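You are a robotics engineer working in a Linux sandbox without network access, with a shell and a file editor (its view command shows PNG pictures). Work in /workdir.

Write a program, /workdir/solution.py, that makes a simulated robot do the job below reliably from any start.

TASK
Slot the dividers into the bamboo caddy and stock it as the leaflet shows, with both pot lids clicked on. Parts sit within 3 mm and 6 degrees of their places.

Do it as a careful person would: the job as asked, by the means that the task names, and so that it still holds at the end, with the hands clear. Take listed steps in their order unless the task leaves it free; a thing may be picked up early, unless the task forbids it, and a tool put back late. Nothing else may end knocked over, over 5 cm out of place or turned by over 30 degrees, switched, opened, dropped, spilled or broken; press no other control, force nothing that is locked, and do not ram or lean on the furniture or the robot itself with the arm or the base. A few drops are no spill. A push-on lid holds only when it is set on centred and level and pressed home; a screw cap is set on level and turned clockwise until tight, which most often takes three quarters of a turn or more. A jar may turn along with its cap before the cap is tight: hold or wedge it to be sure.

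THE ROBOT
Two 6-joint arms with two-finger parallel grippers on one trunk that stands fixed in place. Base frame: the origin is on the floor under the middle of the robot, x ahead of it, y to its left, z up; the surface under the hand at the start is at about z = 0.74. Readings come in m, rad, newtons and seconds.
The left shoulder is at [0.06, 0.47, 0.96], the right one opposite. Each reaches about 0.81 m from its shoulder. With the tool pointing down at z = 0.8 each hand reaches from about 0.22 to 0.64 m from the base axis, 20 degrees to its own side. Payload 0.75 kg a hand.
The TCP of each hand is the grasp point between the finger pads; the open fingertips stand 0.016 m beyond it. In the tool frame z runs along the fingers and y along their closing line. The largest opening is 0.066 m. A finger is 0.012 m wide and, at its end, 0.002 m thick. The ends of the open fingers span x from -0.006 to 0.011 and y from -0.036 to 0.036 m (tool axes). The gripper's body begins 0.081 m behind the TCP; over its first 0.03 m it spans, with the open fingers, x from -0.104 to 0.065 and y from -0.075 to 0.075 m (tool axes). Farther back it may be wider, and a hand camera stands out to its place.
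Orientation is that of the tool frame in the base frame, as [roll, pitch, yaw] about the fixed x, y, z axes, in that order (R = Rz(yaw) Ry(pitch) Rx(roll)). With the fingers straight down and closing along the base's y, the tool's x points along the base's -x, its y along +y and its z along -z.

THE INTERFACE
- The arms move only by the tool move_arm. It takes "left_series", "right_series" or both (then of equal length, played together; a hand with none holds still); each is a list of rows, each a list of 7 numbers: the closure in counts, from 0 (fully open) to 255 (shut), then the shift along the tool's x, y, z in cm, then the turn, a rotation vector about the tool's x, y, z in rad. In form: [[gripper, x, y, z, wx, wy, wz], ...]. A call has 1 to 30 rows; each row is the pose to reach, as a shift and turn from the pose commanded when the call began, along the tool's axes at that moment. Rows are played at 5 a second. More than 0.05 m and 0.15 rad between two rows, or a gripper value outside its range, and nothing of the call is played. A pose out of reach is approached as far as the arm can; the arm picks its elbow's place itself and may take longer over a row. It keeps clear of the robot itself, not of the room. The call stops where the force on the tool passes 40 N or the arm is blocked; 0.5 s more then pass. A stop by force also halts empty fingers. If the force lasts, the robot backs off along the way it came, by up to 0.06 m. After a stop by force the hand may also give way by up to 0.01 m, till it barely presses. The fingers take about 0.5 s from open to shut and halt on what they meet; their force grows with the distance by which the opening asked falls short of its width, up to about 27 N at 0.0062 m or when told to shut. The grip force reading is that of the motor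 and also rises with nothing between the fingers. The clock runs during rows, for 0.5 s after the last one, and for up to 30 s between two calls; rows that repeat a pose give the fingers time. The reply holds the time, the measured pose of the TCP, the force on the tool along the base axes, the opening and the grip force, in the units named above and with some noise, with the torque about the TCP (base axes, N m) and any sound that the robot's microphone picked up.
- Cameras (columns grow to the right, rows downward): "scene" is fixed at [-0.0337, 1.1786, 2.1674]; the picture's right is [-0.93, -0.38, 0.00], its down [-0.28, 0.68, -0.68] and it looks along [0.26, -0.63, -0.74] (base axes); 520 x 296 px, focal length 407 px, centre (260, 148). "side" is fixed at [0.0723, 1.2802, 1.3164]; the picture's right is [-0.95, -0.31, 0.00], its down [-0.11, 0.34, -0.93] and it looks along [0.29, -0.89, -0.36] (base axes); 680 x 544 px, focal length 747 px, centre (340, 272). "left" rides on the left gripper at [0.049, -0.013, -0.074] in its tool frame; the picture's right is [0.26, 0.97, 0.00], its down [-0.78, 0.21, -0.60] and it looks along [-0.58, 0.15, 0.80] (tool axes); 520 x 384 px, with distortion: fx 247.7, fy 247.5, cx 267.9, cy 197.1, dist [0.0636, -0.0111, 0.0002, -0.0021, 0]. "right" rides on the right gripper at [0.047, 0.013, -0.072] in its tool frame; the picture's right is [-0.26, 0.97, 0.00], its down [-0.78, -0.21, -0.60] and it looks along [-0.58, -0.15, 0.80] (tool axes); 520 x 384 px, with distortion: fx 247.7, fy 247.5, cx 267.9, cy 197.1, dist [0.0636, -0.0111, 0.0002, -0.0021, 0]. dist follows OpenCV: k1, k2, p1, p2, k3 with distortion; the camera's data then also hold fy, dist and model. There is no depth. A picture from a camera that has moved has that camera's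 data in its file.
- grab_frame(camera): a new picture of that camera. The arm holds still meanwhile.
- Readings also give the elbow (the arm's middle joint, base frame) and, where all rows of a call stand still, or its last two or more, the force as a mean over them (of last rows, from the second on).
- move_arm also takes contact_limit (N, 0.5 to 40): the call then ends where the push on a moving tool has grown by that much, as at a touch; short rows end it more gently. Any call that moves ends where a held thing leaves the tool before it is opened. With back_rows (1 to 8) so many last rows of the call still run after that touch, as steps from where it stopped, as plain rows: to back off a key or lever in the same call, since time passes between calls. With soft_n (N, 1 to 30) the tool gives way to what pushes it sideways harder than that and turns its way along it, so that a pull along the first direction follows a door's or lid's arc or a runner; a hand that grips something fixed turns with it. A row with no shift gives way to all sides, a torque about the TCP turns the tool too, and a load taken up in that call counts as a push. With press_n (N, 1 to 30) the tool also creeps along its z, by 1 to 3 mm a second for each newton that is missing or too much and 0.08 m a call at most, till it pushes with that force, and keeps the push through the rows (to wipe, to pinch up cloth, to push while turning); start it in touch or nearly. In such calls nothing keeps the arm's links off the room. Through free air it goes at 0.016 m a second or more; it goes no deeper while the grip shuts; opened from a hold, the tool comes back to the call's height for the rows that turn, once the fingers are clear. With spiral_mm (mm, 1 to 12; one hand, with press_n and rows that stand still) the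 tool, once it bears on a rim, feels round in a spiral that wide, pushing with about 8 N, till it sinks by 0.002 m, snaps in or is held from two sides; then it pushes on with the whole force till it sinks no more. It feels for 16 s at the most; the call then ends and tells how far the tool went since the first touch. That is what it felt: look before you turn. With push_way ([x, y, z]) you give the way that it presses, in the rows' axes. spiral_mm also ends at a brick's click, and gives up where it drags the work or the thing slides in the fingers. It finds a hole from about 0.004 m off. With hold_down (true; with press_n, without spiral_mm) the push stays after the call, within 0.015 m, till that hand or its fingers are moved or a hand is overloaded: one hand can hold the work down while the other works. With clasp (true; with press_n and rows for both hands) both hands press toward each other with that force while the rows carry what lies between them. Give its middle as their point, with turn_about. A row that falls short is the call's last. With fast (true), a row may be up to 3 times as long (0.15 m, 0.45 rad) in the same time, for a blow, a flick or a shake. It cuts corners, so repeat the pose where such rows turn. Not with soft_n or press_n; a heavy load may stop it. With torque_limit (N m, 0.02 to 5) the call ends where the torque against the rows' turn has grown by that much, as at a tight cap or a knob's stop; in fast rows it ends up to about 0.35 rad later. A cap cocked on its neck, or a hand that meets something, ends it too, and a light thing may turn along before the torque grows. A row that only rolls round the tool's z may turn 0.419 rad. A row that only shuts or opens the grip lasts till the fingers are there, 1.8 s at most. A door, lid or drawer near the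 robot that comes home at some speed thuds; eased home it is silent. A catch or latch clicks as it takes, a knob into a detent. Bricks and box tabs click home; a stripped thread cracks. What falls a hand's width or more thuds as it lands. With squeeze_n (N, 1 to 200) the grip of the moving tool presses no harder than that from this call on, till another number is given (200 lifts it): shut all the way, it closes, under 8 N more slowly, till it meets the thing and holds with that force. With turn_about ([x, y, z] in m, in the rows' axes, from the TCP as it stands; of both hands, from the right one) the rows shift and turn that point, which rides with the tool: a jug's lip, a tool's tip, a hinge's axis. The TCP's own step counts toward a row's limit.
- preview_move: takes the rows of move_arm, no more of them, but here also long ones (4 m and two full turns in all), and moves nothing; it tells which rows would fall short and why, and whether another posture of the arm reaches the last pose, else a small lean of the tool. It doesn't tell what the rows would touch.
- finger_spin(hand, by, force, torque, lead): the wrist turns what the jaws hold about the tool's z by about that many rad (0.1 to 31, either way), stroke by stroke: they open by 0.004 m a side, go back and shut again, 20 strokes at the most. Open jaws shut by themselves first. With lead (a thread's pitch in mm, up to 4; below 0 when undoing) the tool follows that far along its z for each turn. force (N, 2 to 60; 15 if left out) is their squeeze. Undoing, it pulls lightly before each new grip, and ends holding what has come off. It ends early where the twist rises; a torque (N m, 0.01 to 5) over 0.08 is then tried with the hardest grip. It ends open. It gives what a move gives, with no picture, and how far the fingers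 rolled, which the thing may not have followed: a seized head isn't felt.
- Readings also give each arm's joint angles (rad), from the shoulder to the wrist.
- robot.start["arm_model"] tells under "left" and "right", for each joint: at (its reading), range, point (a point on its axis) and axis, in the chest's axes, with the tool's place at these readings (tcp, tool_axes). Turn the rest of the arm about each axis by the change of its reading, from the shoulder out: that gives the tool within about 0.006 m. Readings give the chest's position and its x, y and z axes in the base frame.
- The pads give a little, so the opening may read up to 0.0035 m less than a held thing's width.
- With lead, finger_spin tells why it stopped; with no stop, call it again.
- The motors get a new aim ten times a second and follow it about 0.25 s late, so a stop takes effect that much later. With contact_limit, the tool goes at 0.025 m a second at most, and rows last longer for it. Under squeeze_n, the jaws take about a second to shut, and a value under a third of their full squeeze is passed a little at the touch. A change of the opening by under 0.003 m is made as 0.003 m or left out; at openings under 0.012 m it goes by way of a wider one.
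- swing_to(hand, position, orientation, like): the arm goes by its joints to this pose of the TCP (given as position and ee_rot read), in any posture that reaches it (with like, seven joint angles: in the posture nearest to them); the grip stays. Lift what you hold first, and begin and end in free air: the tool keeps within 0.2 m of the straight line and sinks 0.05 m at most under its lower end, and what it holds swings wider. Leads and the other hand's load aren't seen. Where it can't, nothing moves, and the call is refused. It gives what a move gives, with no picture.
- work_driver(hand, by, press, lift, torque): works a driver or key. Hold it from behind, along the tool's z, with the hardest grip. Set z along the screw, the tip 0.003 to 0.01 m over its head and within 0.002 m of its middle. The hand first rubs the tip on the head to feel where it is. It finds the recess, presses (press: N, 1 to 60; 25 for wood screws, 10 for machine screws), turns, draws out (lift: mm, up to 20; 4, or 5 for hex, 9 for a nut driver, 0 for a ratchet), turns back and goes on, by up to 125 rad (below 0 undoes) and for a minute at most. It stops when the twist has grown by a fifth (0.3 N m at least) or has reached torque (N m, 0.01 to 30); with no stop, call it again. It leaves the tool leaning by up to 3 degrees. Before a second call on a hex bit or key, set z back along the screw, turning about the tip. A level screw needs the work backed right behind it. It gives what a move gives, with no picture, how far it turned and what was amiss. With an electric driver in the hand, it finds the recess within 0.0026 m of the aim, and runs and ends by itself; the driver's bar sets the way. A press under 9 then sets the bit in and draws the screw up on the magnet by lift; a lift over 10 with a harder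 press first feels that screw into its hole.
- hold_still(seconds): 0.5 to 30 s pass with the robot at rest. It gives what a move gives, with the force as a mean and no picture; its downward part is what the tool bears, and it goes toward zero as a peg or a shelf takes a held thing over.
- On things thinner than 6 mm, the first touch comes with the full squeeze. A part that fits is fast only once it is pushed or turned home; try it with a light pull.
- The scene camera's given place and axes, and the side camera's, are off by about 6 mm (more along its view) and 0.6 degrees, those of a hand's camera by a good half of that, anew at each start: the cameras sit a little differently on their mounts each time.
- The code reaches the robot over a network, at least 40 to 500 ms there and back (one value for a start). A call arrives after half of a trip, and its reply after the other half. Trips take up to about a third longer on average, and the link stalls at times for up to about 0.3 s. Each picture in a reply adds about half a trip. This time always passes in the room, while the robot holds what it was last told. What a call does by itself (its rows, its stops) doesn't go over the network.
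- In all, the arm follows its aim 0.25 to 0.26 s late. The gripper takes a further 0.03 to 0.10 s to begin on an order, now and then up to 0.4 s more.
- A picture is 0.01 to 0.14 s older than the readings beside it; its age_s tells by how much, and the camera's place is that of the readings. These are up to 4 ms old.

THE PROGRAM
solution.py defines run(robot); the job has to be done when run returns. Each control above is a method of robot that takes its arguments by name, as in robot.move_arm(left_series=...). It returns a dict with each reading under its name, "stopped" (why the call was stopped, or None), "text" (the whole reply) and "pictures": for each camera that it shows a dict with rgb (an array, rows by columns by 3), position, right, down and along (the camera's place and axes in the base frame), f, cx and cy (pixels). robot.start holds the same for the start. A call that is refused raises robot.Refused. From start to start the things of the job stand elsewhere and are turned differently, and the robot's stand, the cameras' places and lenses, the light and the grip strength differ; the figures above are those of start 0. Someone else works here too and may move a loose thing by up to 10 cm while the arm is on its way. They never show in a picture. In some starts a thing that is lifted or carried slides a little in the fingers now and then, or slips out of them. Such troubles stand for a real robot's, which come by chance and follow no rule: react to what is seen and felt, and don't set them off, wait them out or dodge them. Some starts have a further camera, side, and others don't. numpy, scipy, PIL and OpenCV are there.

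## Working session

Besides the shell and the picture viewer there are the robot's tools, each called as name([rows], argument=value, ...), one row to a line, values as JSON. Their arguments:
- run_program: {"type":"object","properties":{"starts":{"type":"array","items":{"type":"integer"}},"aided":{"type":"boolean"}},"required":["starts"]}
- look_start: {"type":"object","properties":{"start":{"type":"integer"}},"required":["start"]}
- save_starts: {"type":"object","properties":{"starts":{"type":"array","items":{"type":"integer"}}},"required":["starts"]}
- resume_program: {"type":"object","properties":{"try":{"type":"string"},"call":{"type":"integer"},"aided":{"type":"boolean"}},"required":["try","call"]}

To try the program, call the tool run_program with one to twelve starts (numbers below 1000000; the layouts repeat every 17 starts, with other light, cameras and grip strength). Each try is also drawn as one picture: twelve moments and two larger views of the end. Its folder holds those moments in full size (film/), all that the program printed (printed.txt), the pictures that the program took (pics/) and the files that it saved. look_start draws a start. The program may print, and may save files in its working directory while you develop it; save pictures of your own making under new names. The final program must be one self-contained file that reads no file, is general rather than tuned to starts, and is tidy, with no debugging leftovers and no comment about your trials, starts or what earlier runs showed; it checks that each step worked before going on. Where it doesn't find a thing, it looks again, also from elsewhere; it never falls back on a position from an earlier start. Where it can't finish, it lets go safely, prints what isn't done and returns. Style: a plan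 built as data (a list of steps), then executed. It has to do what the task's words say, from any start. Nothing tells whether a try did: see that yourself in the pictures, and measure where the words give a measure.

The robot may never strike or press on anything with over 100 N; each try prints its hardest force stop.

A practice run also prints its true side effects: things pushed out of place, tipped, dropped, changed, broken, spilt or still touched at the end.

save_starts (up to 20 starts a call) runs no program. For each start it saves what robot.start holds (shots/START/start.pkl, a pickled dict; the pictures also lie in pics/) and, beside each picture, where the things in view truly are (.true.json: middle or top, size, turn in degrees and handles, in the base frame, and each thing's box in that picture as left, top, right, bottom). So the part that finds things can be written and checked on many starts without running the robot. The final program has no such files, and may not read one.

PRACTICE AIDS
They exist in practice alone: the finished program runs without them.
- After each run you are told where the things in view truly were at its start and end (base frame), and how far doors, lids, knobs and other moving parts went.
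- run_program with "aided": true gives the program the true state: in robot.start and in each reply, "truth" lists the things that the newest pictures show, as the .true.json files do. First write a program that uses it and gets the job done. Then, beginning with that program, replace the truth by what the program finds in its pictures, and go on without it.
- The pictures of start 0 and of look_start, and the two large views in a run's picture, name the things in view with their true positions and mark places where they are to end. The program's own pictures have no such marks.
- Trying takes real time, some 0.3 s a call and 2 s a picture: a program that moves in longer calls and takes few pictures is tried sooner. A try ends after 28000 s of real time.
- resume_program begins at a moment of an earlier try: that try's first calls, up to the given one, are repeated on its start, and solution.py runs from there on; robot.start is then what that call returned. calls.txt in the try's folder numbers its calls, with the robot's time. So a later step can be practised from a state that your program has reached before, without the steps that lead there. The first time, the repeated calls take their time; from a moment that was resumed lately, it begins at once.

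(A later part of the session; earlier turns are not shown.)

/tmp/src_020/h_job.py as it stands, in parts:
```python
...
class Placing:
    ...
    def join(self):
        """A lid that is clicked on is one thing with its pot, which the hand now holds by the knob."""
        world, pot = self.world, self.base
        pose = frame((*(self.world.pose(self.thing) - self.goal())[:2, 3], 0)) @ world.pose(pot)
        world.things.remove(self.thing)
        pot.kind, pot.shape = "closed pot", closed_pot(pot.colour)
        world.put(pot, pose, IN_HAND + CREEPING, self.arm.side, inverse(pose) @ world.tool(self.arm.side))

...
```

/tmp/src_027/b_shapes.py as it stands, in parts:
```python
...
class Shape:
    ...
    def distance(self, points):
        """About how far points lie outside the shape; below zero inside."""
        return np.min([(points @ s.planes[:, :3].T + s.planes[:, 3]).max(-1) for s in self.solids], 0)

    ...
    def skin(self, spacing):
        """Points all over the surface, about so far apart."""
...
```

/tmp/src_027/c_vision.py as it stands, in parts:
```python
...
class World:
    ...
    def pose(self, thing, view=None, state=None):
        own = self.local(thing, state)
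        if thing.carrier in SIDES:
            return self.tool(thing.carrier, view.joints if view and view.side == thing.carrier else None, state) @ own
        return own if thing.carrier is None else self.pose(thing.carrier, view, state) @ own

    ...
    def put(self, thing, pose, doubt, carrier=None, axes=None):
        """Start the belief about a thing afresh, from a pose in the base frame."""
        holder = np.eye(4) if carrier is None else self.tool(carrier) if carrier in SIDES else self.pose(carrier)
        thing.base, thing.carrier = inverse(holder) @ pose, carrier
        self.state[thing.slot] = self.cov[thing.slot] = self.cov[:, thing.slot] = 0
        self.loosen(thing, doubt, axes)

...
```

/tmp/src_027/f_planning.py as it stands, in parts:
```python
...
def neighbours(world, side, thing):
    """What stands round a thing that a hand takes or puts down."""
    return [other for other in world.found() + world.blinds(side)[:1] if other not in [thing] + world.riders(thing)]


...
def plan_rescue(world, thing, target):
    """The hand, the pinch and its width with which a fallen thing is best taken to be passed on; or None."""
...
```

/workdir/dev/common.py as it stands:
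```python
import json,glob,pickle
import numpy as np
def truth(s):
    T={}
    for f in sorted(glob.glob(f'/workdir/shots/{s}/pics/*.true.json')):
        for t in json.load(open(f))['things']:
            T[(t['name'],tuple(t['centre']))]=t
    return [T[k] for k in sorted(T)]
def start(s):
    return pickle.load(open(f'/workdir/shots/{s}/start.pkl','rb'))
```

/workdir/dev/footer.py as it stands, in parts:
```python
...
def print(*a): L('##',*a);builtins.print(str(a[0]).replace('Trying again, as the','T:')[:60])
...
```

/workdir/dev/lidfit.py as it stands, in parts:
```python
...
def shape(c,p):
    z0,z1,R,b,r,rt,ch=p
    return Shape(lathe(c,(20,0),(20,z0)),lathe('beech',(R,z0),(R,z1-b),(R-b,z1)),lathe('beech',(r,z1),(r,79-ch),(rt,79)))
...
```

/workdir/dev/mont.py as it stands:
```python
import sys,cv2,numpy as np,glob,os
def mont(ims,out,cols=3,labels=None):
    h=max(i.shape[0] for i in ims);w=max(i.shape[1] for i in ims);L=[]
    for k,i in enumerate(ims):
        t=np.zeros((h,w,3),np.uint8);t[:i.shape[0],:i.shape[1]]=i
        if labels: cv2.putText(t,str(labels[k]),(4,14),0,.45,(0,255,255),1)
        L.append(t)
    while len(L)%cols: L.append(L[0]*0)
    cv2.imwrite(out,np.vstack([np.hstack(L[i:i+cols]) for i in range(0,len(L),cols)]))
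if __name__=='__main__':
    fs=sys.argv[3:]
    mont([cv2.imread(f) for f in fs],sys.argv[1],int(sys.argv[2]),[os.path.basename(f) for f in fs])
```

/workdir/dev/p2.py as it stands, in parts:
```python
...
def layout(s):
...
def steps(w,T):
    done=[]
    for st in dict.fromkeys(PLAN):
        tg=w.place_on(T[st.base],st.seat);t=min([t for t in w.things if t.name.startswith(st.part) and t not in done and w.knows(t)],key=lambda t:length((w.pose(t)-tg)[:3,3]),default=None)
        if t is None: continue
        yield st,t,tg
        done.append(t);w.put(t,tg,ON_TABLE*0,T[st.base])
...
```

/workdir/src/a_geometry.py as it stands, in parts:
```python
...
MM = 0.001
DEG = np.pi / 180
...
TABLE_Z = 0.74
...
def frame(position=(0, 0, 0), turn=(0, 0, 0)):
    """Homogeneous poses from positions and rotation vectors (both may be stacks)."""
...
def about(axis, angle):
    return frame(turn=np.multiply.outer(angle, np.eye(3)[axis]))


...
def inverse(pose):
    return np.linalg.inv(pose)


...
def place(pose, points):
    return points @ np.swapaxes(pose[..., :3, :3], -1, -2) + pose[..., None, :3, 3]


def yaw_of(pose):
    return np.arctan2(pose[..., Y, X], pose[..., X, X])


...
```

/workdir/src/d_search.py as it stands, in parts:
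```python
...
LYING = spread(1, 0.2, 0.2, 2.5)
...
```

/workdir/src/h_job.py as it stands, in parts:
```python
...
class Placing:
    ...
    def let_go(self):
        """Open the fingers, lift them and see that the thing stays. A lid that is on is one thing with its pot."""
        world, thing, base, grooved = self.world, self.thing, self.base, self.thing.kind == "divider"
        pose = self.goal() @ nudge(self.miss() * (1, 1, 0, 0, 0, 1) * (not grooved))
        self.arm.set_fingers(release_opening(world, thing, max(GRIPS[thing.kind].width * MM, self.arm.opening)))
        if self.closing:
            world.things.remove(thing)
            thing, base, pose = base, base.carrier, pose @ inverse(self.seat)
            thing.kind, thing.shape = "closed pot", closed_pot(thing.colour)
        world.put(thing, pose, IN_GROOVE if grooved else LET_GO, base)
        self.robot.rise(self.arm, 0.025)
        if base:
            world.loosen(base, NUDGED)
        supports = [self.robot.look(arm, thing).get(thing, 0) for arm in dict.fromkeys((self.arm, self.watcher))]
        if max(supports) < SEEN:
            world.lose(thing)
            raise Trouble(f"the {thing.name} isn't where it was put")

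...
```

View /workdir/pics/a.png

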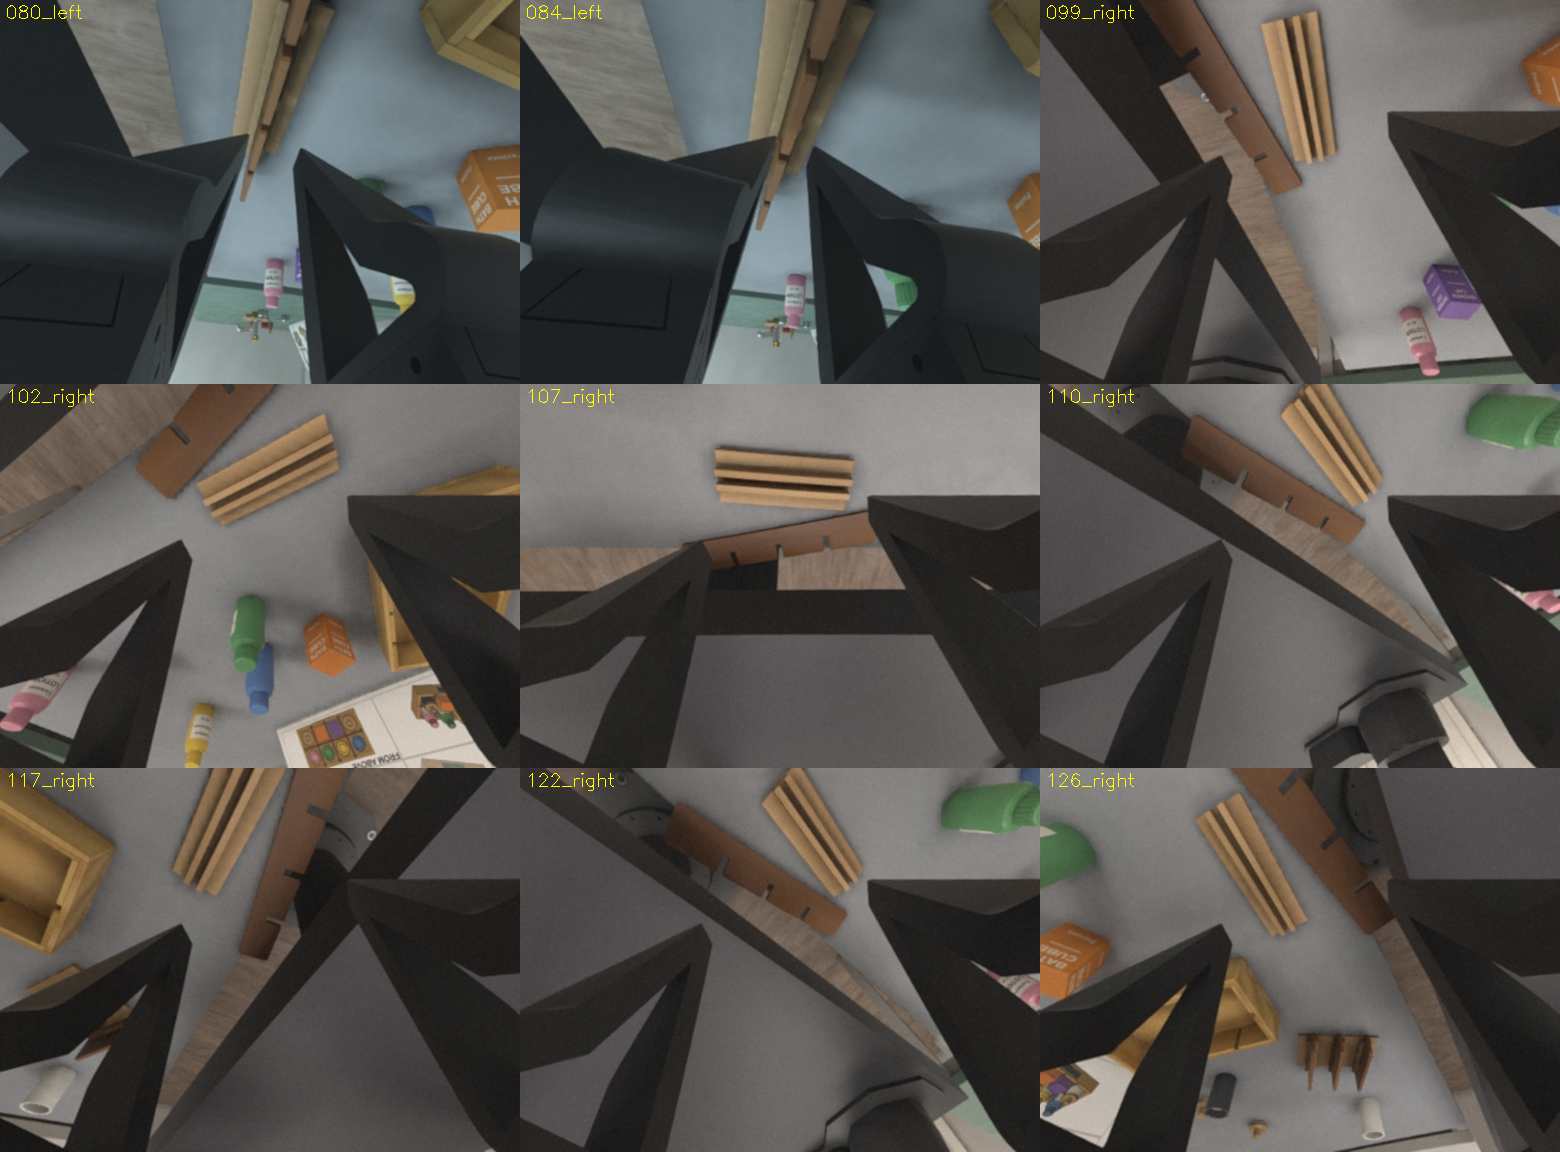

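```bash
cd /workdir && cat dev/lib.py; echo ------; cat dev/r1.py; echo ------; cat dev/r2.py; echo -----; cat dev/drops.py; echo ----
```

```text
import sys,pickle,time,glob,os
sys.path.insert(0,'/workdir/dev')
for _f in sorted(glob.glob('/workdir/src/*.py')): exec(compile(open(_f).read().replace('        self.search(view, pixel','        self.pixel=pixel;self.across=across;self.search(view, pixel').replace('        return self.slopes.T @ (self','        self.weight=weight;return self.slopes.T @ (self'),_f,'exec'))
from mont import mont
np.set_printoptions(precision=2,suppress=True,linewidth=170)
ALIAS={'caddy':'bamboo caddy','shampoo':'mini shampoo','conditioner':'mini conditioner','shower gel':'mini shower gel','lotion':'mini lotion','pad pot':'cotton pad pot','lid':'pot lid','long rest':'slotted rest','short rest':'slotted rest'}
def tname(t): n=t.name.rstrip(' 123');return ALIAS.get(n,n)
def tpose(k): return frame([*k['centre'][:2],k['foot_top_z'][0]],(0,0,k['yaw']*DEG))
def nearest(K,t,pose):
    c=[k for k in K if k['name']==tname(t)]
    return min(c,key=lambda k:length(np.array(k['centre'][:2])-pose[:2,3])) if c else None
def load(s,run='008'):
    L,K=pickle.load(open(f'/workdir/runs/{run}_start{s}/log.pkl','rb'));M={l[1]:l[2] for l in L if l[0]=='mount'};V=[]
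    for l in L:
        if l[0]=='pic': v=View(l[1],l[3],M[l[1]],.066,[Thing('robot','robot','hand',PLATFORM,base=on_table(0,0))]);v.tag=l[2];V.append(v)
    return V,K
def draw(w,v,things=None,k=1,gain=120):
    im=cv2.resize(np.clip(v.rgb[...,::-1]*gain,0,255).astype(np.uint8),None,fx=k,fy=k,interpolation=cv2.INTER_CUBIC)
    hand=v.hand;back=inverse(w.camera(v))
    poses=w.scene(v)
    for t in things or w.found()+[hand]:
        e=Edges(v,t,poses,back[:3,Z],np.zeros((6,6)))
        if e.count:
            e.match(np.zeros(6),0)
            for p,g in zip(e.pixel,e.weight.sum(1)): cv2.circle(im,tuple(((p+.5)*k-.5).round().astype(int).tolist()),0 if k<3 else 1,(0,255,0) if g>.34 else (0,0,255),-1)
    return im
------
from ov import *
w,T,v=getlook('024_start38',53);t=T['short divider 2']
b=t.base,w.state.copy(),w.cov.copy()
for size in (1,1.5,2.5,4):
  for turn in (0,-25,25,-40,40):
    t.base,w.state,w.cov=about(Y,turn*DEG)@b[0],b[1].copy(),b[2].copy()
    w.loosen(t,size*SLIPPING,inverse(w.local(t)))
    s=w.measure(v,[t]).get(t,0)
    print(size,turn,round(s,2),round(lean_of(w.pose(t))/DEG))
------
from ov import *
w,T,v=getlook('024_start38',53);t=T['short divider 2'];s=.13
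for size,swing in ((1, 0), (2.5, 0), (2, -30), (2, 30)):
    s=w.refit(v,t,s,size*SLIPPING,swing*DEG);print(s,lean_of(w.pose(t))/DEG)
print(plan_release(w,t)[0].name)
draw(w,v)
-----

# ======== data collection: drop things on purpose and picture them
def _run(robot):
    job=Job(Robot(robot));R=job.robot;w=job.world;R.survey();rng=np.random.default_rng(int(abs(w.pose(R.caddy)[0,3])*1e6));os.makedirs('fall',exist_ok=True)
    names=['long divider','short divider 1','short divider 3','shampoo','shower gel','shower cap box','bath cube box','swab pot','pad pot','lid 1','lid 2']
    for n in names:
        t=R.named[n]
        try:
            ways=picks(w,t,w.pose(t));side=min(ways,key=lambda s:ways[s][0].min());c=ways[side][0];g=grasps(t)[0][np.unravel_index(c.argmin(),c.shape)];arm=R.arms[side]
            R.pick(arm,t,g);R.rise(arm,.02)
            goal=w.tool(side).copy();goal[:2,3]=w.pose(R.caddy)[:2,3]*.6+.4*goal[:2,3];goal[2,3]=.83+t.shape.height
            pts=np.concatenate([hand_points(arm.opening),place(w.local(t),t.shape.skin(8*MM))])
            path=densified(side,[arm.joints,*route(w,side,w.joints_for(side,goal),pts)],.02,.06);k=int(rng.integers(2,min(10,len(path)-1)))
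            aims=[j-arm.lag(j,np.sign(j-i)) for i,j in zip([arm.joints,*path],path)][:k+3]
            rows=step_of(inverse(forward(side,arm.aim))@forward(side,np.array(aims)))*np.repeat([100,1],3)
            r=arm.call('move_arm',**{side+'_series':[[255 if i<k else 60,*x] for i,x in enumerate(rows.tolist())]});arm.read(r);arm.aim=aims[-1];arm.counts=60
            w.lose(t);R.rise(arm,.04);arm.set_fingers(FULL_OPENING)
            V=R.circle(t.last,.33);K=_S['truth'];K=K['things'] if isinstance(K,dict) else K;nm=n.rstrip(' 123')
            known=[place(w.pose(o),o.shape.middle[None])[0] for o in w.found()]
            c=[x for x in K if x['name']==_AL.get(nm,nm) and min(length(np.array(known)-x['centre']))>.015]
            c=min(c,key=lambda x:length(np.array(x['centre'])-t.last[:3,3])) if c else None
            if c:
                spot=np.array(c['centre']);s=min(SIDES,key=lambda s:length(spot-shoulder_of(s)))
                V+=R.pictures(s,[(spot,.22,x,40*DEG) for x in sorted(wrap(next(R.swings)*DEG) for _ in range(4))],.89)
            D=[]
            for v in V: d=dict(v.__dict__);d['rgb']=v.rgb.astype(np.float16);d['hand']=_open(v);d['blinds']=[b.base for b in v.blinds]+[w.openings[OTHER[v.side]]];D.append(d)
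            pickle.dump((n,D,_snap(w),t.last,c,K),open('fall/%s.pkl'%_short(n),'wb'))
            builtins.print(_short(n),'h%d'%((t.last[2,3]-.74)/MM),c and 'tilt %d z%s d%d'%(c['tilt'],(np.array(c['foot_top_z'])/MM-740).round().astype(int),length(c['centre'][:2]-t.last[:2,3])/MM))
        except Trouble as e: builtins.print(n,str(e)[:50]);R.recover()
----
```

```bash
cd /workdir && cat src/d_search.py
```

```text
# ---------------------------------------------------------- finding things

ON_TABLE = spread(4, 0.2, 0.05, 4)
SEATED = spread(2.5, 1, 0.1, 3)
LYING = spread(1, 0.2, 0.2, 2.5)
PROPPED = spread(1, 1, 2.5, 2.5)
CERTAIN = 0.88
IN_REST = np.array([2 * MM, 0.4 * MM, 0.2 * MM, 2 * DEG, 0.1 * DEG, 0.3 * DEG])
YAW_PERIOD = {"box": 90, "divider": 180, "rest": 180, "caddy": 180}


def coverage(world, view, height):
    """How well a picture shows each cell of the level grid at a height."""
    camera = world.camera(view)
    clear = view.framed.copy()
    for blind in [view.hand] + view.blinds:
        clear &= ~view.outline(blind.shape, inverse(camera) @ world.pose(blind, view), margin=4)
    away = np.dstack([GRID_X, GRID_Y, np.full(GRID_X.shape, height)]) - camera[:3, 3]
    sharpness = np.minimum(0.25 / length(away), 1) ** 3
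    return view.from_above(clear, camera, height) * (away @ camera[:3, Z] > 0.03) * sharpness


def colour_layers(world, colour, views, heights):
    """For each cell of the level grid at each height, how far the pictures agree that it has the colour."""
    layers = np.zeros((2,) + GRID_X.shape + (len(heights),), np.float32)
    for view in views:
        likeness = view.likeness(colour)
        for level, height in enumerate(TABLE_Z + heights):
            weight = coverage(world, view, height)
            layers[..., level] += (view.from_above(likeness, world.camera(view), height) - 0.4) * weight, weight
    return layers[0] / (layers[1] + 0.03)


def rim_scores(world, shape, views):
    """For each cell of the level grid, how clearly the pictures show a pot's round rim about it."""
    height, lines, weights = TABLE_Z + RIM * MM, 0, 0.03
    for view in views:
        laid = view.from_above(tones(view.rgb)[..., 0], world.camera(view), height, fine=3)
        slope = cv2.Scharr(laid, -1, 1, 0) + 1j * cv2.Scharr(laid, -1, 0, 1)
        line = (slope ** 2 / (np.abs(slope) ** 2 + 1)).reshape(len(GRID_X), 3, -1, 3).mean((1, 3))
        weight = coverage(world, view, height)
        lines, weights = lines + line * weight, weights + weight
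    steps = np.arange(-7, 8) * GRID
    spoke = steps + 1j * steps[:, None]
    ring = np.exp(-0.5 * ((np.abs(spoke) - shape.high[X] + MM) / (2 * MM)) ** 2)
    ring = ring / ring.sum() * np.exp(2j * np.angle(spoke))
    return sum(cv2.filter2D(part(lines / weights), -1, part(ring)) for part in (np.real, np.imag))


def stencil(world, thing, heights, yaw):
    """Weights that count a thing's cross sections for it and the band round them against it."""
    parts = world.riders(thing) if thing.kind == "rest" else []
    cells = int(max(part.shape.radius for part in parts + [thing]) / GRID) + 6
    steps = np.arange(-cells, cells + 1) * GRID
    points = np.stack(np.meshgrid(steps, steps, heights), -1) @ about(Z, yaw)[:3, :3]
    gap = np.min([thing.shape.distance(points)] + [p.shape.distance(place(inverse(p.base), points)) for p in parts], 0)
    if thing.kind == "caddy":
        gap = (np.abs(points[..., :2]) - thing.shape.high[:2]).max(-1)
    inside, band = np.clip(0.5 - gap / GRID, 0, 1), (gap > 4 * MM) & (gap < 16 * MM)
    if thing.kind == "leaflet":
        beside, behind = np.abs(points[..., X]) - thing.shape.high[X], points[..., Y] - thing.shape.low[Y]
        inside = (beside < 0) * (behind > 0) * np.exp(-behind / 0.15)
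        band = ((np.abs(behind - 0.01) < 0.03) & (beside < 0.05) & (inside == 0)) * np.where(beside > 0, 2, 1)
    return (inside / inside.sum() - band / band.sum()).astype(np.float32)


def shape_scores(world, thing, views):
    """For each cell of the level grid, how well a thing's colour fills its shape there, and at which yaw."""
    top = 0.042 if thing.kind == "rest" and world.riders(thing) else min(thing.shape.height, 0.09)
    heights = top * np.array([0.2, 0.45, 0.7, 0.92])
    yaws = np.arange(0, YAW_PERIOD.get(thing.kind, 1), 4 if thing.shape.radius > 0.05 else 10) * DEG
    if thing.kind == "leaflet":
        heights, yaws = np.zeros(1), np.arange(-130, -50, 3) * DEG
    layers, scores = colour_layers(world, thing.colour, views, heights), []
    for yaw in yaws:
        weights = stencil(world, thing, heights, yaw)
        rim = len(weights) // 2
        scores.append(cv2.matchTemplate(np.pad(layers, ((rim, rim), (rim, rim), (0, 0))), weights, cv2.TM_CCORR))
    return np.max(scores, 0), yaws[np.argmax(scores, 0)]


def candidates(world, thing, views, around=None, reach=np.inf):
    """Free poses on the table at which the pictures may show a thing, the best first."""
    if thing.colour == "black":
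        scores, yaws = rim_scores(world, thing.shape, views), np.zeros(GRID_X.shape)
    else:
        scores, yaws = shape_scores(world, thing, views)
    cells = np.dstack([GRID_X, GRID_Y, np.full(GRID_X.shape, TABLE_Z)])
    free = length(cells[..., :2] - (0 if around is None else around[:2])) < reach
    free &= GRID_X > (0.55 if thing.kind == "leaflet" else 0.17)
    for other in world.found():
        if other.carrier is None:
            free &= (np.abs(place(inverse(world.pose(other)), cells)[..., :2]) > other.shape.high[:2] + 0.008).any(-1)
    for _ in range(4):
        cell = np.unravel_index((scores * free).argmax(), scores.shape)
        if scores[cell] * free[cell] < 0.08:
            return
        yield on_table(GRID_X[cell], GRID_Y[cell], yaws[cell])
        free &= length(cells - cells[cell]) > 0.025


def resemblance(seen, rgb):
    """How much some tones look like a colour, in light or in shade; from 0 to 1."""
    expected = tones(rgb)
    brighter = seen[..., 0] - expected[..., 0]
    return np.exp(-0.2 * (hue_gap(seen, expected, 0.025) + (brighter / np.where(brighter > 0, 0.17, 0.3)) ** 2))


def unexplained(world, colour, view, points):
    """How much more a picture looks like a colour or a label at some points than like what is known there.

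    Gives that, and how well it sees the points.
    """
    camera, poses = world.camera(view), world.scene(view)
    pixels = np.stack(np.meshgrid(*[np.arange(0, n, 2) for n in view.size]), -1)
    depth, known = Edges.render(view.rays(pixels.reshape(-1, 2)), poses, camera[Z, :3])
    seen = tones(cv2.GaussianBlur(view.rgb, (0, 0), 0.8)[::2, ::2])
    vote = (np.max([resemblance(seen, 0.85 * np.array(COLOURS[own])) for own in (colour, "white")], 0)
            - resemblance(seen, known.reshape(seen.shape)))
    usable = view.framed.copy()
    for leaflet in (thing for thing in poses if thing.kind == "leaflet"):
        usable &= ~view.outline(leaflet.shape, poses[leaflet], margin=4)
    depth = np.minimum(depth, 9).reshape(seen.shape[:2]) * usable[::2, ::2]
    points = place(inverse(camera), points)
    image = view.sample(np.dstack([vote, depth]), view.project(points) / 2)
    return image[..., 0], (image[..., 1] > np.maximum(points[..., Z] - 2 * MM, 0.03)) / length(points) ** 2


class Traces:
    """Where in the space over the table, within reach of a spot, the pictures agree on a lost thing's colour."""

    def __init__(self, world, thing, views, around, reach):
        self.thing, self.chance = thing, np.random.default_rng(len(views))
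        self.points = thing.shape.skin(thing.shape.radius / 6) - thing.shape.middle
        self.low = np.append(np.clip(around[:2] - reach, (0.15, -0.7), (0.7, 0.6)), TABLE_Z - 2 * GRID)
        high = np.append(np.clip(around[:2] + reach, (0.25, -0.6), (0.8, 0.7)), TABLE_Z + 0.14)
        size = ((high - self.low) / GRID).astype(int)
        self.cells = self.low + GRID * np.column_stack(combinations(*map(np.arange, size)))
        self.nearness = 1 / (1 + 2 * (length(self.cells - np.append(around[:2], TABLE_Z)) / reach) ** 2)
        votes, weights = -1, 8
        for view in views:
            vote, weight = unexplained(world, thing.colour, view, self.cells.reshape(size[0], -1, 3))
            votes, weights = votes + vote * weight, weights + weight
        self.volume = np.where(self.cells[:, Z] < TABLE_Z - MM, -1, (votes / weights).ravel()).reshape(size)

    def worth(self, middles):
        """How much of the traces the thing covers, for poses of its middle; the lower the better."""
        spots = np.moveaxis(place(middles, self.points) - self.low, -1, 0) / GRID
        return map_coordinates(self.volume, spots, order=1, cval=-0.3).mean(-1) - middles[..., Z, 3]

    def best_fits(self, odds, lean=None):
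        """Poses of the thing's middle, the best first: lying on the table at a lean, or in any attitude."""
        middles = frame(self.chance.choice(self.cells, 4000, p=odds), Rotation.random(4000, self.chance).as_rotvec())
        freedom = np.repeat([1, 2 / self.thing.shape.radius], 3)
        if lean is not None:
            height = TABLE_Z - place(about(X, lean), self.points)[:, Z].min()
            middles = frame(middles[:, :3, 3] * (1, 1, 0) + (0, 0, height)) @ about(Z, yaw_of(middles)) @ about(X, lean)
            freedom *= (1, 1, 0, 0, 0, 1)
        for stride in np.geomspace(6 * MM, MM, 25):
            middles = middles[np.argsort(-self.worth(middles))[:20]]
            steps = stride * freedom * self.chance.normal(size=(30, 20, 6)) * (self.chance.random((30, 20, 6)) < 0.5)
            spots = middles[:, :3, 3]
            tried = np.concatenate([[middles], frame(spots) @ nudge(steps) @ frame(-spots) @ middles])
            middles = tried[self.worth(tried).argmax(0), np.arange(20)]
        return middles

    def strength(self):
        """How likely each cell is to lie in the thing; traces much longer than it are shadows or the floor."""
        smooth, long = gaussian_filter(np.maximum(self.volume, 0), 2), int(3 * self.thing.shape.radius / GRID)
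        short = np.minimum(white_tophat(smooth, (long, 1, 1)), white_tophat(smooth, (1, long, 1)))
        return np.maximum(short.ravel() * self.nearness, 1e-3) ** 4

    def guesses(self):
        """Rough poses and their doubts, for the three strongest traces in turn."""
        shape, lid = self.thing.shape, self.thing.kind == "lid"
        strength, foot = self.strength(), frame(-shape.middle)
        for _ in range(3):
            odds = strength * (length(self.cells - self.cells[strength.argmax()]) < shape.radius + 0.015)
            strength, odds = strength - odds, odds / odds.sum()
            for lean, ways in ((0, 1), (130, 6) if lid else (90, 2), (180, 1)):
                middle = self.best_fits(odds, lean * DEG)[0]
                for turn in np.arange(ways) * 2 * np.pi / ways:
                    yield middle @ frame(turn=turn * middle[Z, :3]) @ foot, LYING
            first, *others = self.best_fits(odds)
            for middle in [first] + [other for other in others if abs(other[:3, Z] @ first[:3, Z]) < 0.9][:1]:
                for pose in sorted(middle @ about(X, np.array([0, np.pi])) @ foot, key=lean_of):
                    yield pose, PROPPED


def guess(world, thing, views):
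    """Take the best candidate for a large thing as it is."""
    thing.base = None
    for pose in itertools.islice(candidates(world, thing, views), 1):
        world.put(thing, pose, ON_TABLE)


def clearest(world, things, views):
    """The pictures that show some things, those first that show most of them from nearest."""
    def worth(view):
        share = np.mean([world.shows(view, thing, thing.shape.points[::3])[1].mean() for thing in things])
        return share / length(world.camera(view)[:3, 3] - world.pose(things[0])[:3, 3])
    worths = np.array([worth(view) for view in views])
    return [views[i] for i in np.argsort(-worths) if worths[i] > 0.25]


def colouring(world, thing, view):
    """How well a thing's faces have their colours in a picture."""
    pixels, visible = world.shows(view, thing, thing.shape.skin(4 * MM))
    _, expected = Edges.render(view.rays(pixels[visible]), world.scene(view), world.camera(view)[Z, :3])
    return resemblance(tones(view.sample(view.rgb, pixels[None])[0, visible]), expected).sum() / max(1, visible.sum())


def top_heaviness(world, thing, views):
    """From -1 to 1, how much more print shows near a box's top than near its foot."""
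    points, detail, counts = thing.shape.skin(2 * MM), 1e-3, 1
    ends = np.array([points[:, Z] > 0.7 * thing.shape.height, points[:, Z] < 0.3 * thing.shape.height])
    for view in views:
        pixels, visible = world.shows(view, thing, points)
        inner = cv2.erode(view.outline(thing.shape, world.scene(view)[thing], 0).astype(np.uint8), np.ones((7, 7)))
        visible &= view.sample(inner, pixels[None])[0] > 0.99
        busy = np.abs(cv2.Laplacian(cv2.GaussianBlur(tones(view.rgb)[..., 0], (0, 0), 1), -1))
        detail += (ends & visible) @ view.sample(busy, pixels[None])[0]
        counts += (ends & visible).sum(1)
    top, foot = detail / counts
    return (top - foot) / (top + foot)


def mouth_on_top(world, thing, views):
    """Evidence that a pot's mouth is at its top, below zero for the other end: a foot is much more evenly shaded."""
    x, y = combinations(*[np.arange(-15, 16) * MM] * 2)
    disc, evidence = np.column_stack([x, y, np.ones(len(x))])[np.hypot(x, y) < 15 * MM], 0
    for view, (height, way) in itertools.product(views, ((thing.shape.height, 1), (0, -1))):
        pixels, visible = world.shows(view, thing, disc * (1, 1, height))
        facing = way * unit(inverse(world.scene(view)[thing])[:3, 3] - (0, 0, height))[Z]
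        if facing > 0.25 and visible.mean() > 0.9:
            shade = view.sample(cv2.GaussianBlur(tones(view.rgb)[..., 0], (0, 0), 1), pixels[None])[0, visible]
            unevenness = np.std(shade - disc[visible] @ (np.linalg.pinv(disc[visible]) @ shade))
            evidence += way * (unevenness - 0.08 * facing)
    return evidence


def oddness(world, thing, views):
    """What speaks against a thing's pose: wrong colours, hovering or sinking in, leaning, the wrong end up."""
    pose, others = world.pose(thing), [other for other in world.found() if other is not thing]
    odd = max(0, 0.35 - np.mean([colouring(world, thing, view) for view in views])) + 0.05 * lean_of(pose) / np.pi
    if thing.carrier is None and thing.kind in GRIPS:
        odd += max(0, abs(clearance(world, pose[None], thing.shape.skin(4 * MM), others)[0]) - 3 * MM) / 0.03
    if thing.kind in ("box", "pot") and lean_of(pose) > 60 * DEG:
        odd += 0.15 * ((top_heaviness if thing.kind == "box" else mouth_on_top)(world, thing, views) < 0)
    return odd


def try_pose(world, thing, views, pose, doubt, carrier):
    """Fit a thing, with whatever it carries, from a pose. Gives how well the pictures bear that out."""
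    period = YAW_PERIOD.get(thing.kind, 1) * DEG
    world.put(thing, pose @ about(Z, period * np.round((yaw_of(thing.last) - yaw_of(pose)) / period)), doubt, carrier)
    group = [thing] + world.riders(thing)
    views = clearest(world, group, views)[:5]
    if len(views) < 2:
        return 0
    supports = [np.mean(list(world.measure(view, group).values()) or [0]) for view in views]
    return (np.mean(supports) + np.median(supports)) / 2 - oddness(world, thing, views) - 0.05 * (doubt is PROPPED)


def identify(world, thing, views, guesses, enough=0.5):
    """Believe the guess (pose, doubt and carrier) that is borne out best, if any is well enough."""
    start = best = None, None, world.state, world.cov
    for pose, doubt, carrier in guesses:
        world.state, world.cov = world.state.copy(), world.cov.copy()
        score = try_pose(world, thing, views, pose, doubt, carrier)
        if score > enough:
            best, enough = (thing.base, thing.carrier, world.state, world.cov), score
        thing.base, thing.carrier, world.state, world.cov = start
        if score > CERTAIN:
            break
    thing.base, thing.carrier, world.state, world.cov = best
    return best is not start


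def standing(world, thing, views, around=None, reach=np.inf):
    """Guesses for a thing that stands on the table."""
    return ((pose, ON_TABLE, None) for pose in candidates(world, thing, views, around, reach))


def aligned(world, thing, views, pose, doubt):
    """A rough pose, shifted by up to several times a doubt to where the edges suit all pictures at once."""
    world.put(thing, pose, doubt)
    views = clearest(world, [thing], views)[:5]
    for size in (5, 4, 3, 2, 1):
        wider = size ** 2 * world.cov[thing.slot, thing.slot]
        edges = [Edges(view, thing, world.scene(view), world.camera(view)[Z, :3], wider) for view in views]
        thing.base = thing.base @ nudge(best_guess(edges, wider))
    return thing.base


def anywhere(world, thing, views, seats, reach):
    """Guesses for a lost thing, within reach of where it was: in one of some seats, standing, or fallen."""
    around = thing.last[:3, 3]
    for carrier, seat in seats:
        if length((world.place_on(carrier, seat)[:3, 3] - around)[:2]) < reach:
            yield world.place_on(carrier, seat), SEATED, carrier
    yield from standing(world, thing, views, around, reach)
    if thing.kind in GRIPS:
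        for pose, doubt in Traces(world, thing, views, around, reach).guesses():
            yield aligned(world, thing, views, pose, doubt), doubt, None


def calibrate(world, caddy, views):
    """Learn both arms' errors from pictures of the caddy; the second pass starts from the first one's result."""
    fresh = world.cov.copy()
    for doubt in (spread(15, 0.3, 0.05, 4), spread(8, 0.3, 0.05, 2)):
        world.cov = fresh.copy()
        world.put(caddy, world.pose(caddy), doubt)
        supports = {side: [0] for side in SIDES}
        for view in clearest(world, [caddy], views):
            supports[view.side].append(world.measure(view, [caddy]).get(caddy, 0))
    return all(np.sum(np.array(own) > 0.6) >= 3 for own in supports.values())


def surface_tones(world, thing, points, normals, views):
    """The tones that each picture shows at points on a thing's surface, and how well it sees them."""
    seen, weights = [], []
    for view in views:
        pixels, visible = world.shows(view, thing, points)
        away = (inverse(world.pose(thing, view)) @ world.camera(view))[:3, 3] - points
        seen.append(tones(view.sample(view.rgb, pixels[None])[0]))
        weights.append(visible * np.maximum((unit(away) * normals).sum(1) - 0.15, 0) / length(away))
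    return np.array(seen), np.array(weights)


def plate_ahead(world, caddy, views):
    """Evidence that the caddy's dark plate, not plain bamboo, is on its -y side; below zero for +y."""
    x, side, z = combinations(np.arange(-30, 31, 6), (-1, 1), (20, 24, 30, 34))
    points = np.column_stack([x, 58.5 * side, z]) * MM
    seen, weights = surface_tones(world, caddy, points, np.outer(side, (0, 1, 0)), views)
    plate_like = np.clip((0.3 - seen[..., 2] - seen[..., 1] / 2) / 0.25, -1, 1)
    return (weights * plate_like * -side).sum() / len(points)
```

```bash
cd /workdir && grep -l plan_rescue dev/*.py; for f in $(grep -l plan_rescue dev/*.py | head -2); do echo "--- $f"; cat $f; done; sed -n '/^class World/,/def measure/p' src/c_vision.py; sed -n '/def mark_table/,/^$/p' src/c_vision.py
```

```text
dev/p6.py
--- dev/p6.py
from p2 import *
rng=np.random.default_rng(int(sys.argv[1]))
for s in map(int,sys.argv[1:]):
    w,T=layout(s);o=[];t0=time.process_time()
    for st,t,tg in steps(w,T):
        if os.environ.get('KIND',t.kind)!=t.kind: continue
        p0=w.pose(t)[:3,3]
        for k in range(200):
            lean=130 if t.kind=='lid' else 90
            P=about(Z,rng.uniform(0,7))@about(X,lean*DEG)@frame(-t.shape.middle);P[:2,3]+=p0[:2]+rng.normal(size=2)*(.03+k*.0005);P[2,3]+=TABLE_Z-place(P,t.shape.corners)[:,2].min()
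            if min(o_.shape.distance(place(inverse(w.pose(o_))@P,t.shape.skin(4*MM))).min() for o_ in neighbours(w,'left',t))>0: break
        w.put(t,P,LYING)
        try:
            side,hold,width=plan_rescue(w,t,tg);c,off,g=plan_handover(w,side,t,hold,width,onward_costs(w,OTHER[side],t,tg))
            o.append('%s %s%d h%.1f(%d,%d)'%(t.name[:3],side[0],180-lean_of(P@hold)/DEG,c,180-lean_of(off@hold)/DEG,180-lean_of(off@g)/DEG))
        except Trouble: o.append(t.name[:3]+' INF(%d,%d)'%tuple(100*P[:2,3]))
    print(s,' '.join(o),'cpu',round(time.process_time()-t0),flush=True)
class World:
    """The filter: poses of the things, and how each arm truly stands for given readings."""

    def __init__(self, things):
        self.things = things
        arm = np.concatenate([JOINT_OFFSET, JOINT_SAG, JOINT_WOBBLE, MOUNT_ERROR])
        self.arm_slot = {side: np.arange(24).reshape(4, 6) + 24 * i for i, side in enumerate(SIDES)}
        for i, thing in enumerate(things):
            thing.slot = slice(48 + 6 * i, 54 + 6 * i)
        self.cov = np.diag(np.concatenate([arm, arm, np.zeros(6 * len(things))]) ** 2)
        self.state = np.zeros(len(self.cov))
        self.joints = {side: np.zeros(6) for side in SIDES}
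        self.pictured, self.openings = dict(self.joints), dict.fromkeys(SIDES, 0.0)
        self.table = None

    def joint_error(self, side, joints, state=None):
        """What has to be added to the joints' readings."""
        state = self.state if state is None else state
        offset, sag, wobble, _ = np.moveaxis(state[..., self.arm_slot[side]], -2, 0)
        heights = (forward(side, joints[..., None, :] + 0.01 * np.eye(7, 6)) @ (-0.02, 0, -0.09, 1))[..., Z]
        return offset + wobble + sag * (heights[..., 6:] - heights[..., :6]) / 0.01

    def tool(self, side, joints=None, state=None):
        joints = self.joints[side] if joints is None else joints
        return forward(side, joints + self.joint_error(side, joints, state))

    def joints_for(self, side, tool):
        """The readings at which a hand truly has a pose."""
        joints = backward(side, tool)
        return joints - self.joint_error(side, joints - self.joint_error(side, joints))

    def camera(self, view, state=None):
        state = self.state if state is None else state
        return self.tool(view.side, view.joints, state) @ view.mount @ nudge(state[..., self.arm_slot[view.side][3]])

    def local(self, thing, state=None):
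        """A thing's pose in its carrier's frame."""
        state = self.state if state is None else state
        return thing.base if thing.slot is None else thing.base @ nudge(state[..., thing.slot])

    def pose(self, thing, view=None, state=None):
        own = self.local(thing, state)
        if thing.carrier in SIDES:
            return self.tool(thing.carrier, view.joints if view and view.side == thing.carrier else None, state) @ own
        return own if thing.carrier is None else self.pose(thing.carrier, view, state) @ own

    def place_on(self, carrier, pose):
        """A pose in the base frame, from one on a thing or on the table."""
        return pose if carrier is None else self.pose(carrier) @ pose

    def knows(self, thing):
        return thing.base is not None and (not isinstance(thing.carrier, Thing) or self.knows(thing.carrier))

    def found(self):
        return [thing for thing in self.things if self.knows(thing)]

    def riders(self, thing):
        """What stands in or on a thing, directly or not."""
        direct = [other for other in self.things if other.carrier is thing and other.base is not None]
        return direct + [rider for other in direct for rider in self.riders(other)]

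    def mark_table(self):
        """The table reaches at least as far as the things that stand on it: keep the outline round them."""
        corners = [place(self.pose(thing), thing.shape.corners) for thing in self.found() if thing.kind != "leaflet"]
        self.table = ConvexHull(np.concatenate(corners)[:, :2]).equations

    def blinds(self, side):
        """The parts of the robot that may be in a hand's way or view: its platform and the other hand."""
        platform = Thing("robot", "robot", "hand", PLATFORM, base=on_table(0, 0))
        return [platform] + hand_parts(self.tool(OTHER[side]), self.openings[OTHER[side]])

    def scene(self, view, state=None):
        """Everything that a picture may show, with its pose in the camera's frame."""
        back = inverse(self.camera(view, state))
        return {thing: back @ self.pose(thing, view, state) for thing in self.found() + [view.hand] + view.blinds}

    def shows(self, view, thing, points):
        """The pixels of some points of a thing, and which of them nothing hides."""
        poses = self.scene(view)
        points = place(poses[thing], points)
        pixels = view.project(points)
        seen = (points[:, Z] > 0.02) & (view.sample(view.framed, pixels[None])[0] > 0.99)
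        depth, _ = Edges.render(view.rays(pixels[seen]), poses, np.zeros(3))
        seen[seen] = depth > points[seen, Z] - 2 * MM
        return pixels, seen

    def put(self, thing, pose, doubt, carrier=None, axes=None):
        """Start the belief about a thing afresh, from a pose in the base frame."""
        holder = np.eye(4) if carrier is None else self.tool(carrier) if carrier in SIDES else self.pose(carrier)
        thing.base, thing.carrier = inverse(holder) @ pose, carrier
        self.state[thing.slot] = self.cov[thing.slot] = self.cov[:, thing.slot] = 0
        self.loosen(thing, doubt, axes)

    def lose(self, thing):
        """Give up the belief about a thing, but remember where it was."""
        thing.last, thing.base, thing.carrier = self.pose(thing), None, None

    def turn(self, thing, angle):
        """Count a symmetric thing's yaw from another side of it."""
        change = np.eye(len(self.state))
        change[thing.slot, thing.slot] = block_diag(*[about(Z, -angle)[:3, :3]] * 2)
        thing.base = thing.base @ about(Z, angle)
        self.state, self.cov = change @ self.state, change @ self.cov @ change.T

    def loosen(self, thing, doubt, axes=None):
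        """Add to the doubt about a thing's pose, along and about level axes or some given in its own frame."""
        if axes is None:
            pose = self.pose(thing)
            axes = frame(thing.shape.middle, unit(np.cross((0, 0, 1), pose[Z, :3])) * lean_of(pose))
        steps = step_of(axes @ nudge(1e-3 * np.diag(doubt)) @ inverse(axes)) * 1e3
        steps[:, 5] *= thing.kind not in ROUND
        self.cov[thing.slot, thing.slot] += steps.T @ steps

    def arrive(self, view):
        """The wobble of the last picture fades as the joints move on."""
        wobble = self.arm_slot[view.side][2]
        left = np.exp(-length(view.joints - self.pictured[view.side]) / 0.5)
        self.pictured[view.side] = view.joints
        self.state[wobble] *= left
        self.cov[wobble] *= left
        self.cov[:, wobble] *= left
        self.cov[wobble, wobble] += (1 - left ** 2) * JOINT_WOBBLE ** 2

    def linearised(self, view, things):
        """How the things' poses, as the camera sees them, change with the state."""
        states = self.state + 1e-5 * np.eye(len(self.state) + 1, len(self.state))
        back = inverse(self.camera(view, states))
        poses = [back @ self.pose(thing, view, states) for thing in things]
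        return np.vstack([step_of(inverse(pose[-1]) @ pose[:-1]).T / 1e-5 for pose in poses])

    def update(self, slopes, information, pull, slack):
        """Fold in a measurement of poses in the camera's frame, given in information form."""
        shared = self.cov @ slopes.T
        gain = shared @ inverse(np.eye(len(slopes)) + information @ (slopes @ shared + slack))
        self.state += gain @ pull
        self.cov -= gain @ information @ shared.T
        self.cov = (self.cov + self.cov.T) / 2

    def find_fingers(self, views):
        """Learn a camera's mount from the fingers, which alone stay put in all its pictures."""
        blend = copy.copy(views[0])
        blend.rgb = np.median([view.rgb for view in views], 0)
        hand, slot = blend.hand, self.arm_slot[blend.side][3]
        for _ in range(2):
            self.cov[np.ix_(slot, slot)] = np.diag(MOUNT_ERROR ** 2)
            self.measure(blend, [hand])

    def measure(self, view, things):
    def mark_table(self):
        """The table reaches at least as far as the things that stand on it: keep the outline round them."""
        corners = [place(self.pose(thing), thing.shape.corners) for thing in self.found() if thing.kind != "leaflet"]
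        self.table = ConvexHull(np.concatenate(corners)[:, :2]).equations
```

```bash
cd /workdir && cat dev/p2.py; cat > dev/p8.py <<'E'
from p2 import *
# share of fallen poses from which no rescue is planned
rng=np.random.default_rng(int(sys.argv[1]));out=[]
for s in map(int,sys.argv[1:]):
    w,T=layout(s);t0=time.process_time();o=[]
    for st,t,tg in steps(w,T):
        if t.kind=='closed pot': continue
        p0=w.pose(t).copy()
        for rep in range(3):
            for k in range(300):
                lean=130 if t.kind=='lid' else 90
                yaw=yaw_of(p0)+rng.normal()*(.25+k*.003)+np.pi*rng.integers(2) if t.kind=='divider' else rng.uniform(0,7)
                P=about(Z,yaw)@about(X,lean*DEG)@frame(-t.shape.middle);P[:2,3]+=p0[:2,3]+rng.normal(size=2)*(.03+k*.0005);P[2,3]+=TABLE_Z-place(P,t.shape.corners)[:,2].min()
                if place(P,t.shape.middle[None])[0,0]>.19 and min(o_.shape.distance(place(inverse(w.pose(o_))@P,t.shape.skin(4*MM))).min() for o_ in neighbours(w,'left',t))>0: break
            w.put(t,P,LYING);ok=plan_rescue(w,t,tg) is not None
            out.append((s,t.name,P,ok))
            if not ok:o.append(t.name+'(%d,%d)'%tuple(100*place(P,t.shape.middle[None])[0,:2]))
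    print(s,' '.join(o),'cpu',round(time.process_time()-t0),flush=True)
pickle.dump(out,open('/tmp/p8_%s.pkl'%sys.argv[1],'wb'));print(len(out),sum(not x[3] for x in out))
E
cd dev; (OMP_NUM_THREADS=1 timeout 560 python p8.py 0 1 2 3 4 5 6 7 8 > /tmp/a.txt 2>&1 &  OMP_NUM_THREADS=1 timeout 560 python p8.py 9 10 11 12 13 14 15 16 > /tmp/b.txt 2>&1; wait); cat /tmp/a.txt /tmp/b.txt
```

```text
from lib import *
import common
def layout(s):
    K=common.truth(s);w=World(make_things());T={t.name:t for t in w.things};used=[]
    for sd in SIDES: w.joints[sd]=backward(sd,frame((0.27,0.5*SIDES[sd],1.05))@tool_turn(0,0));w.openings[sd]=.066
    for t in w.things:
        if t.kind in('divider','leaflet'): continue
        n={'long rest':'long divider','short rest':'short divider'}.get(t.name,tname(t));c=[k for k in K if k['name']==n and id(k) not in used]
        if not c: print('missing',s,n);continue
        if t.kind=='rest': p=np.mean([k['centre'] for k in c],0)
        else: p=c[0]['centre'];used.append(id(c[0]))
        w.put(t,on_table(p[0],p[1],c[0]['yaw']*DEG),ON_TABLE*0)
    w.mark_table();return w,T
def steps(w,T):
    done=[]
    for st in dict.fromkeys(PLAN):
        tg=w.place_on(T[st.base],st.seat);t=min([t for t in w.things if t.name.startswith(st.part) and t not in done and w.knows(t)],key=lambda t:length((w.pose(t)-tg)[:3,3]),default=None)
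        if t is None: continue
        yield st,t,tg
        done.append(t);w.put(t,tg,ON_TABLE*0,T[st.base])
if __name__=='__main__':
  for s in map(int,sys.argv[1:]):
    w,T=layout(s);o=[];t0=time.time()
    for st,t,tg in steps(w,T):
        if os.environ.get('KIND',t.kind)!=t.kind: continue
        H,aw=grasps(t);g=GRIPS[t.kind];R=[]
        for pose,play in((w.pose(t),PICK_PLAY),(tg,RELEASE_PLAY)):
            R.append(min((effort(w,sd,pose@H,g.width*MM+play,t)[0]+aw).min() for sd in SIDES))
        o.append('%s %.1f/%.1f'%(t.name[:3],*R))
    print(s,w.pose(T['caddy'])[:2,3],round(yaw_of(w.pose(T['caddy']))/DEG),' '.join(o))
0 long divider(21,5) long divider(24,12) long divider(19,11) short divider 2(22,27) short divider 1(22,25) short divider 1(23,29) cpu 162
1 long divider(21,-6) short divider 2(22,20) short divider 1(21,26) short divider 1(21,22) short divider 1(23,33) pad pot(64,3) cpu 137
2 short divider 1(19,20) short divider 1(20,22) short divider 1(21,28) cpu 153
9 long divider(27,11) short divider 1(22,37) short divider 1(20,34) short divider 1(22,37) cpu 156
10 long divider(28,1) long divider(28,-5) long divider(28,2) short divider 1(19,25) short divider 1(19,16) short divider 1(19,23) cpu 182
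11 long divider(25,5) short divider 1(23,34) bath cube box(65,-30) cpu 157
```

```bash
cd /workdir && rm -rf /tmp/src_031 && cp -r src /tmp/src_031 && cat dev/ed.py && sed -n 1,141p src/a_geometry.py | grep -n "def \|^[A-Z_, ]* =" && grep -n "squared_up\|PICK_PLAY\|\.body\|WAIST" src/*.py
```

```text
def sub(f,a,b):
    f='/workdir/src/'+f+'.py' if '/' not in f else f
    s=open(f).read();assert s.count(a)==1,(f,a,s.count(a));open(f,'w').write(s.replace(a,b))
def between(f,a,b,new):
    f='/workdir/src/'+f+'.py' if '/' not in f else f
    s=open(f).read();assert s.count(a)==1,(f,a,s.count(a));i=s.index(a);j=s.index(b,i+1) if b else len(s);open(f,'w').write(s[:i]+new+s[j:])
20:MM = 0.001
21:DEG = np.pi / 180
22:X, Y, Z = 0, 1, 2
23:TABLE_Z = 0.74
28:def frame(position=(0, 0, 0), turn=(0, 0, 0)):
39:def about(axis, angle):
43:def along(axis, length):
47:def on_table(x, y, yaw=0.0):
51:def inverse(pose):
55:def nudge(step):
60:def step_of(pose):
66:def place(pose, points):
70:def yaw_of(pose):
74:def lean_of(pose):
78:def wrap(angle, period=2 * np.pi):
82:def length(vectors):
86:def unit(vectors):
90:def combinations(*values):
97:SIDES = {"left": 1, "right": -1}
98:OTHER = {"left": "right", "right": "left"}
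99:SHOULDER = np.array([0.06, 0.47, 0.96])
100:UPPER_ARM = np.array([0.05955, 0, 0.3])
101:FOREARM = 0.3
102:HAND = 0.1997
103:FLANGE = about(Y, np.pi / 2)
104:JOINT_LOW = np.array([-100, -80, 30, -150, 8, -170]) * DEG
105:JOINT_HIGH = np.array([100, 69, 165, 150, 122, 170]) * DEG
108:def shoulder_of(side):
112:def forward(side, joints):
121:def backward(side, tool):
138:def tool_turn(heading, tilt, spin=0.0):
src/f_planning.py:17:WAIST = (0, 15, 0, 40), (0, 30, 0, 40)
src/f_planning.py:20:         "box": Grip(40, 7, 4, (13, 10, 7.5), WAIST, (0, -9, 9), (0, 9, 18), (0, -14, 14, -28, 28)),
src/f_planning.py:21:         "pot": Grip(40, 12, 24, (14, 10), WAIST, drops=(0, 9, 18)),
src/f_planning.py:23:         "closed pot": Grip(16, 200, 24, (13.5,), WAIST)}
src/f_planning.py:32:PICK_PLAY, RELEASE_PLAY = 10 * MM, 4 * MM
src/f_planning.py:93:    body = np.array(GRIPS[thing.kind].body) * (MM, MM, DEG, MM)
src/f_planning.py:109:def squared_up(thing, hold, opening):
src/f_planning.py:154:    ways = {side: effort(world, side, pose @ holds, GRIPS[thing.kind].width * MM + PICK_PLAY, thing) for side in SIDES}
src/f_planning.py:272:    body, tips = hand_parts(MEETING @ hold, width + PICK_PLAY)
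src/f_planning.py:273:    points, bulk = hand_points(GRIPS[thing.kind].width * MM + PICK_PLAY), HAND_BODY.skin(16 * MM)
src/f_planning.py:296:            cost[own] += effort(world, side, tools[own], width + PICK_PLAY, thing)[0]
src/h_job.py:177:            arm.set_fingers(width + PICK_PLAY + wider)
src/h_job.py:187:            arm.set_fingers(width + PICK_PLAY)
src/h_job.py:194:        world.put(thing, world.tool(arm.side) @ inverse(squared_up(thing, hold, arm.opening)), IN_HAND, arm.side, hold)
src/h_job.py:222:            giver.set_fingers(giver.opening + PICK_PLAY)
src/h_job.py:234:        arm.set_fingers(arm.opening + PICK_PLAY)
```

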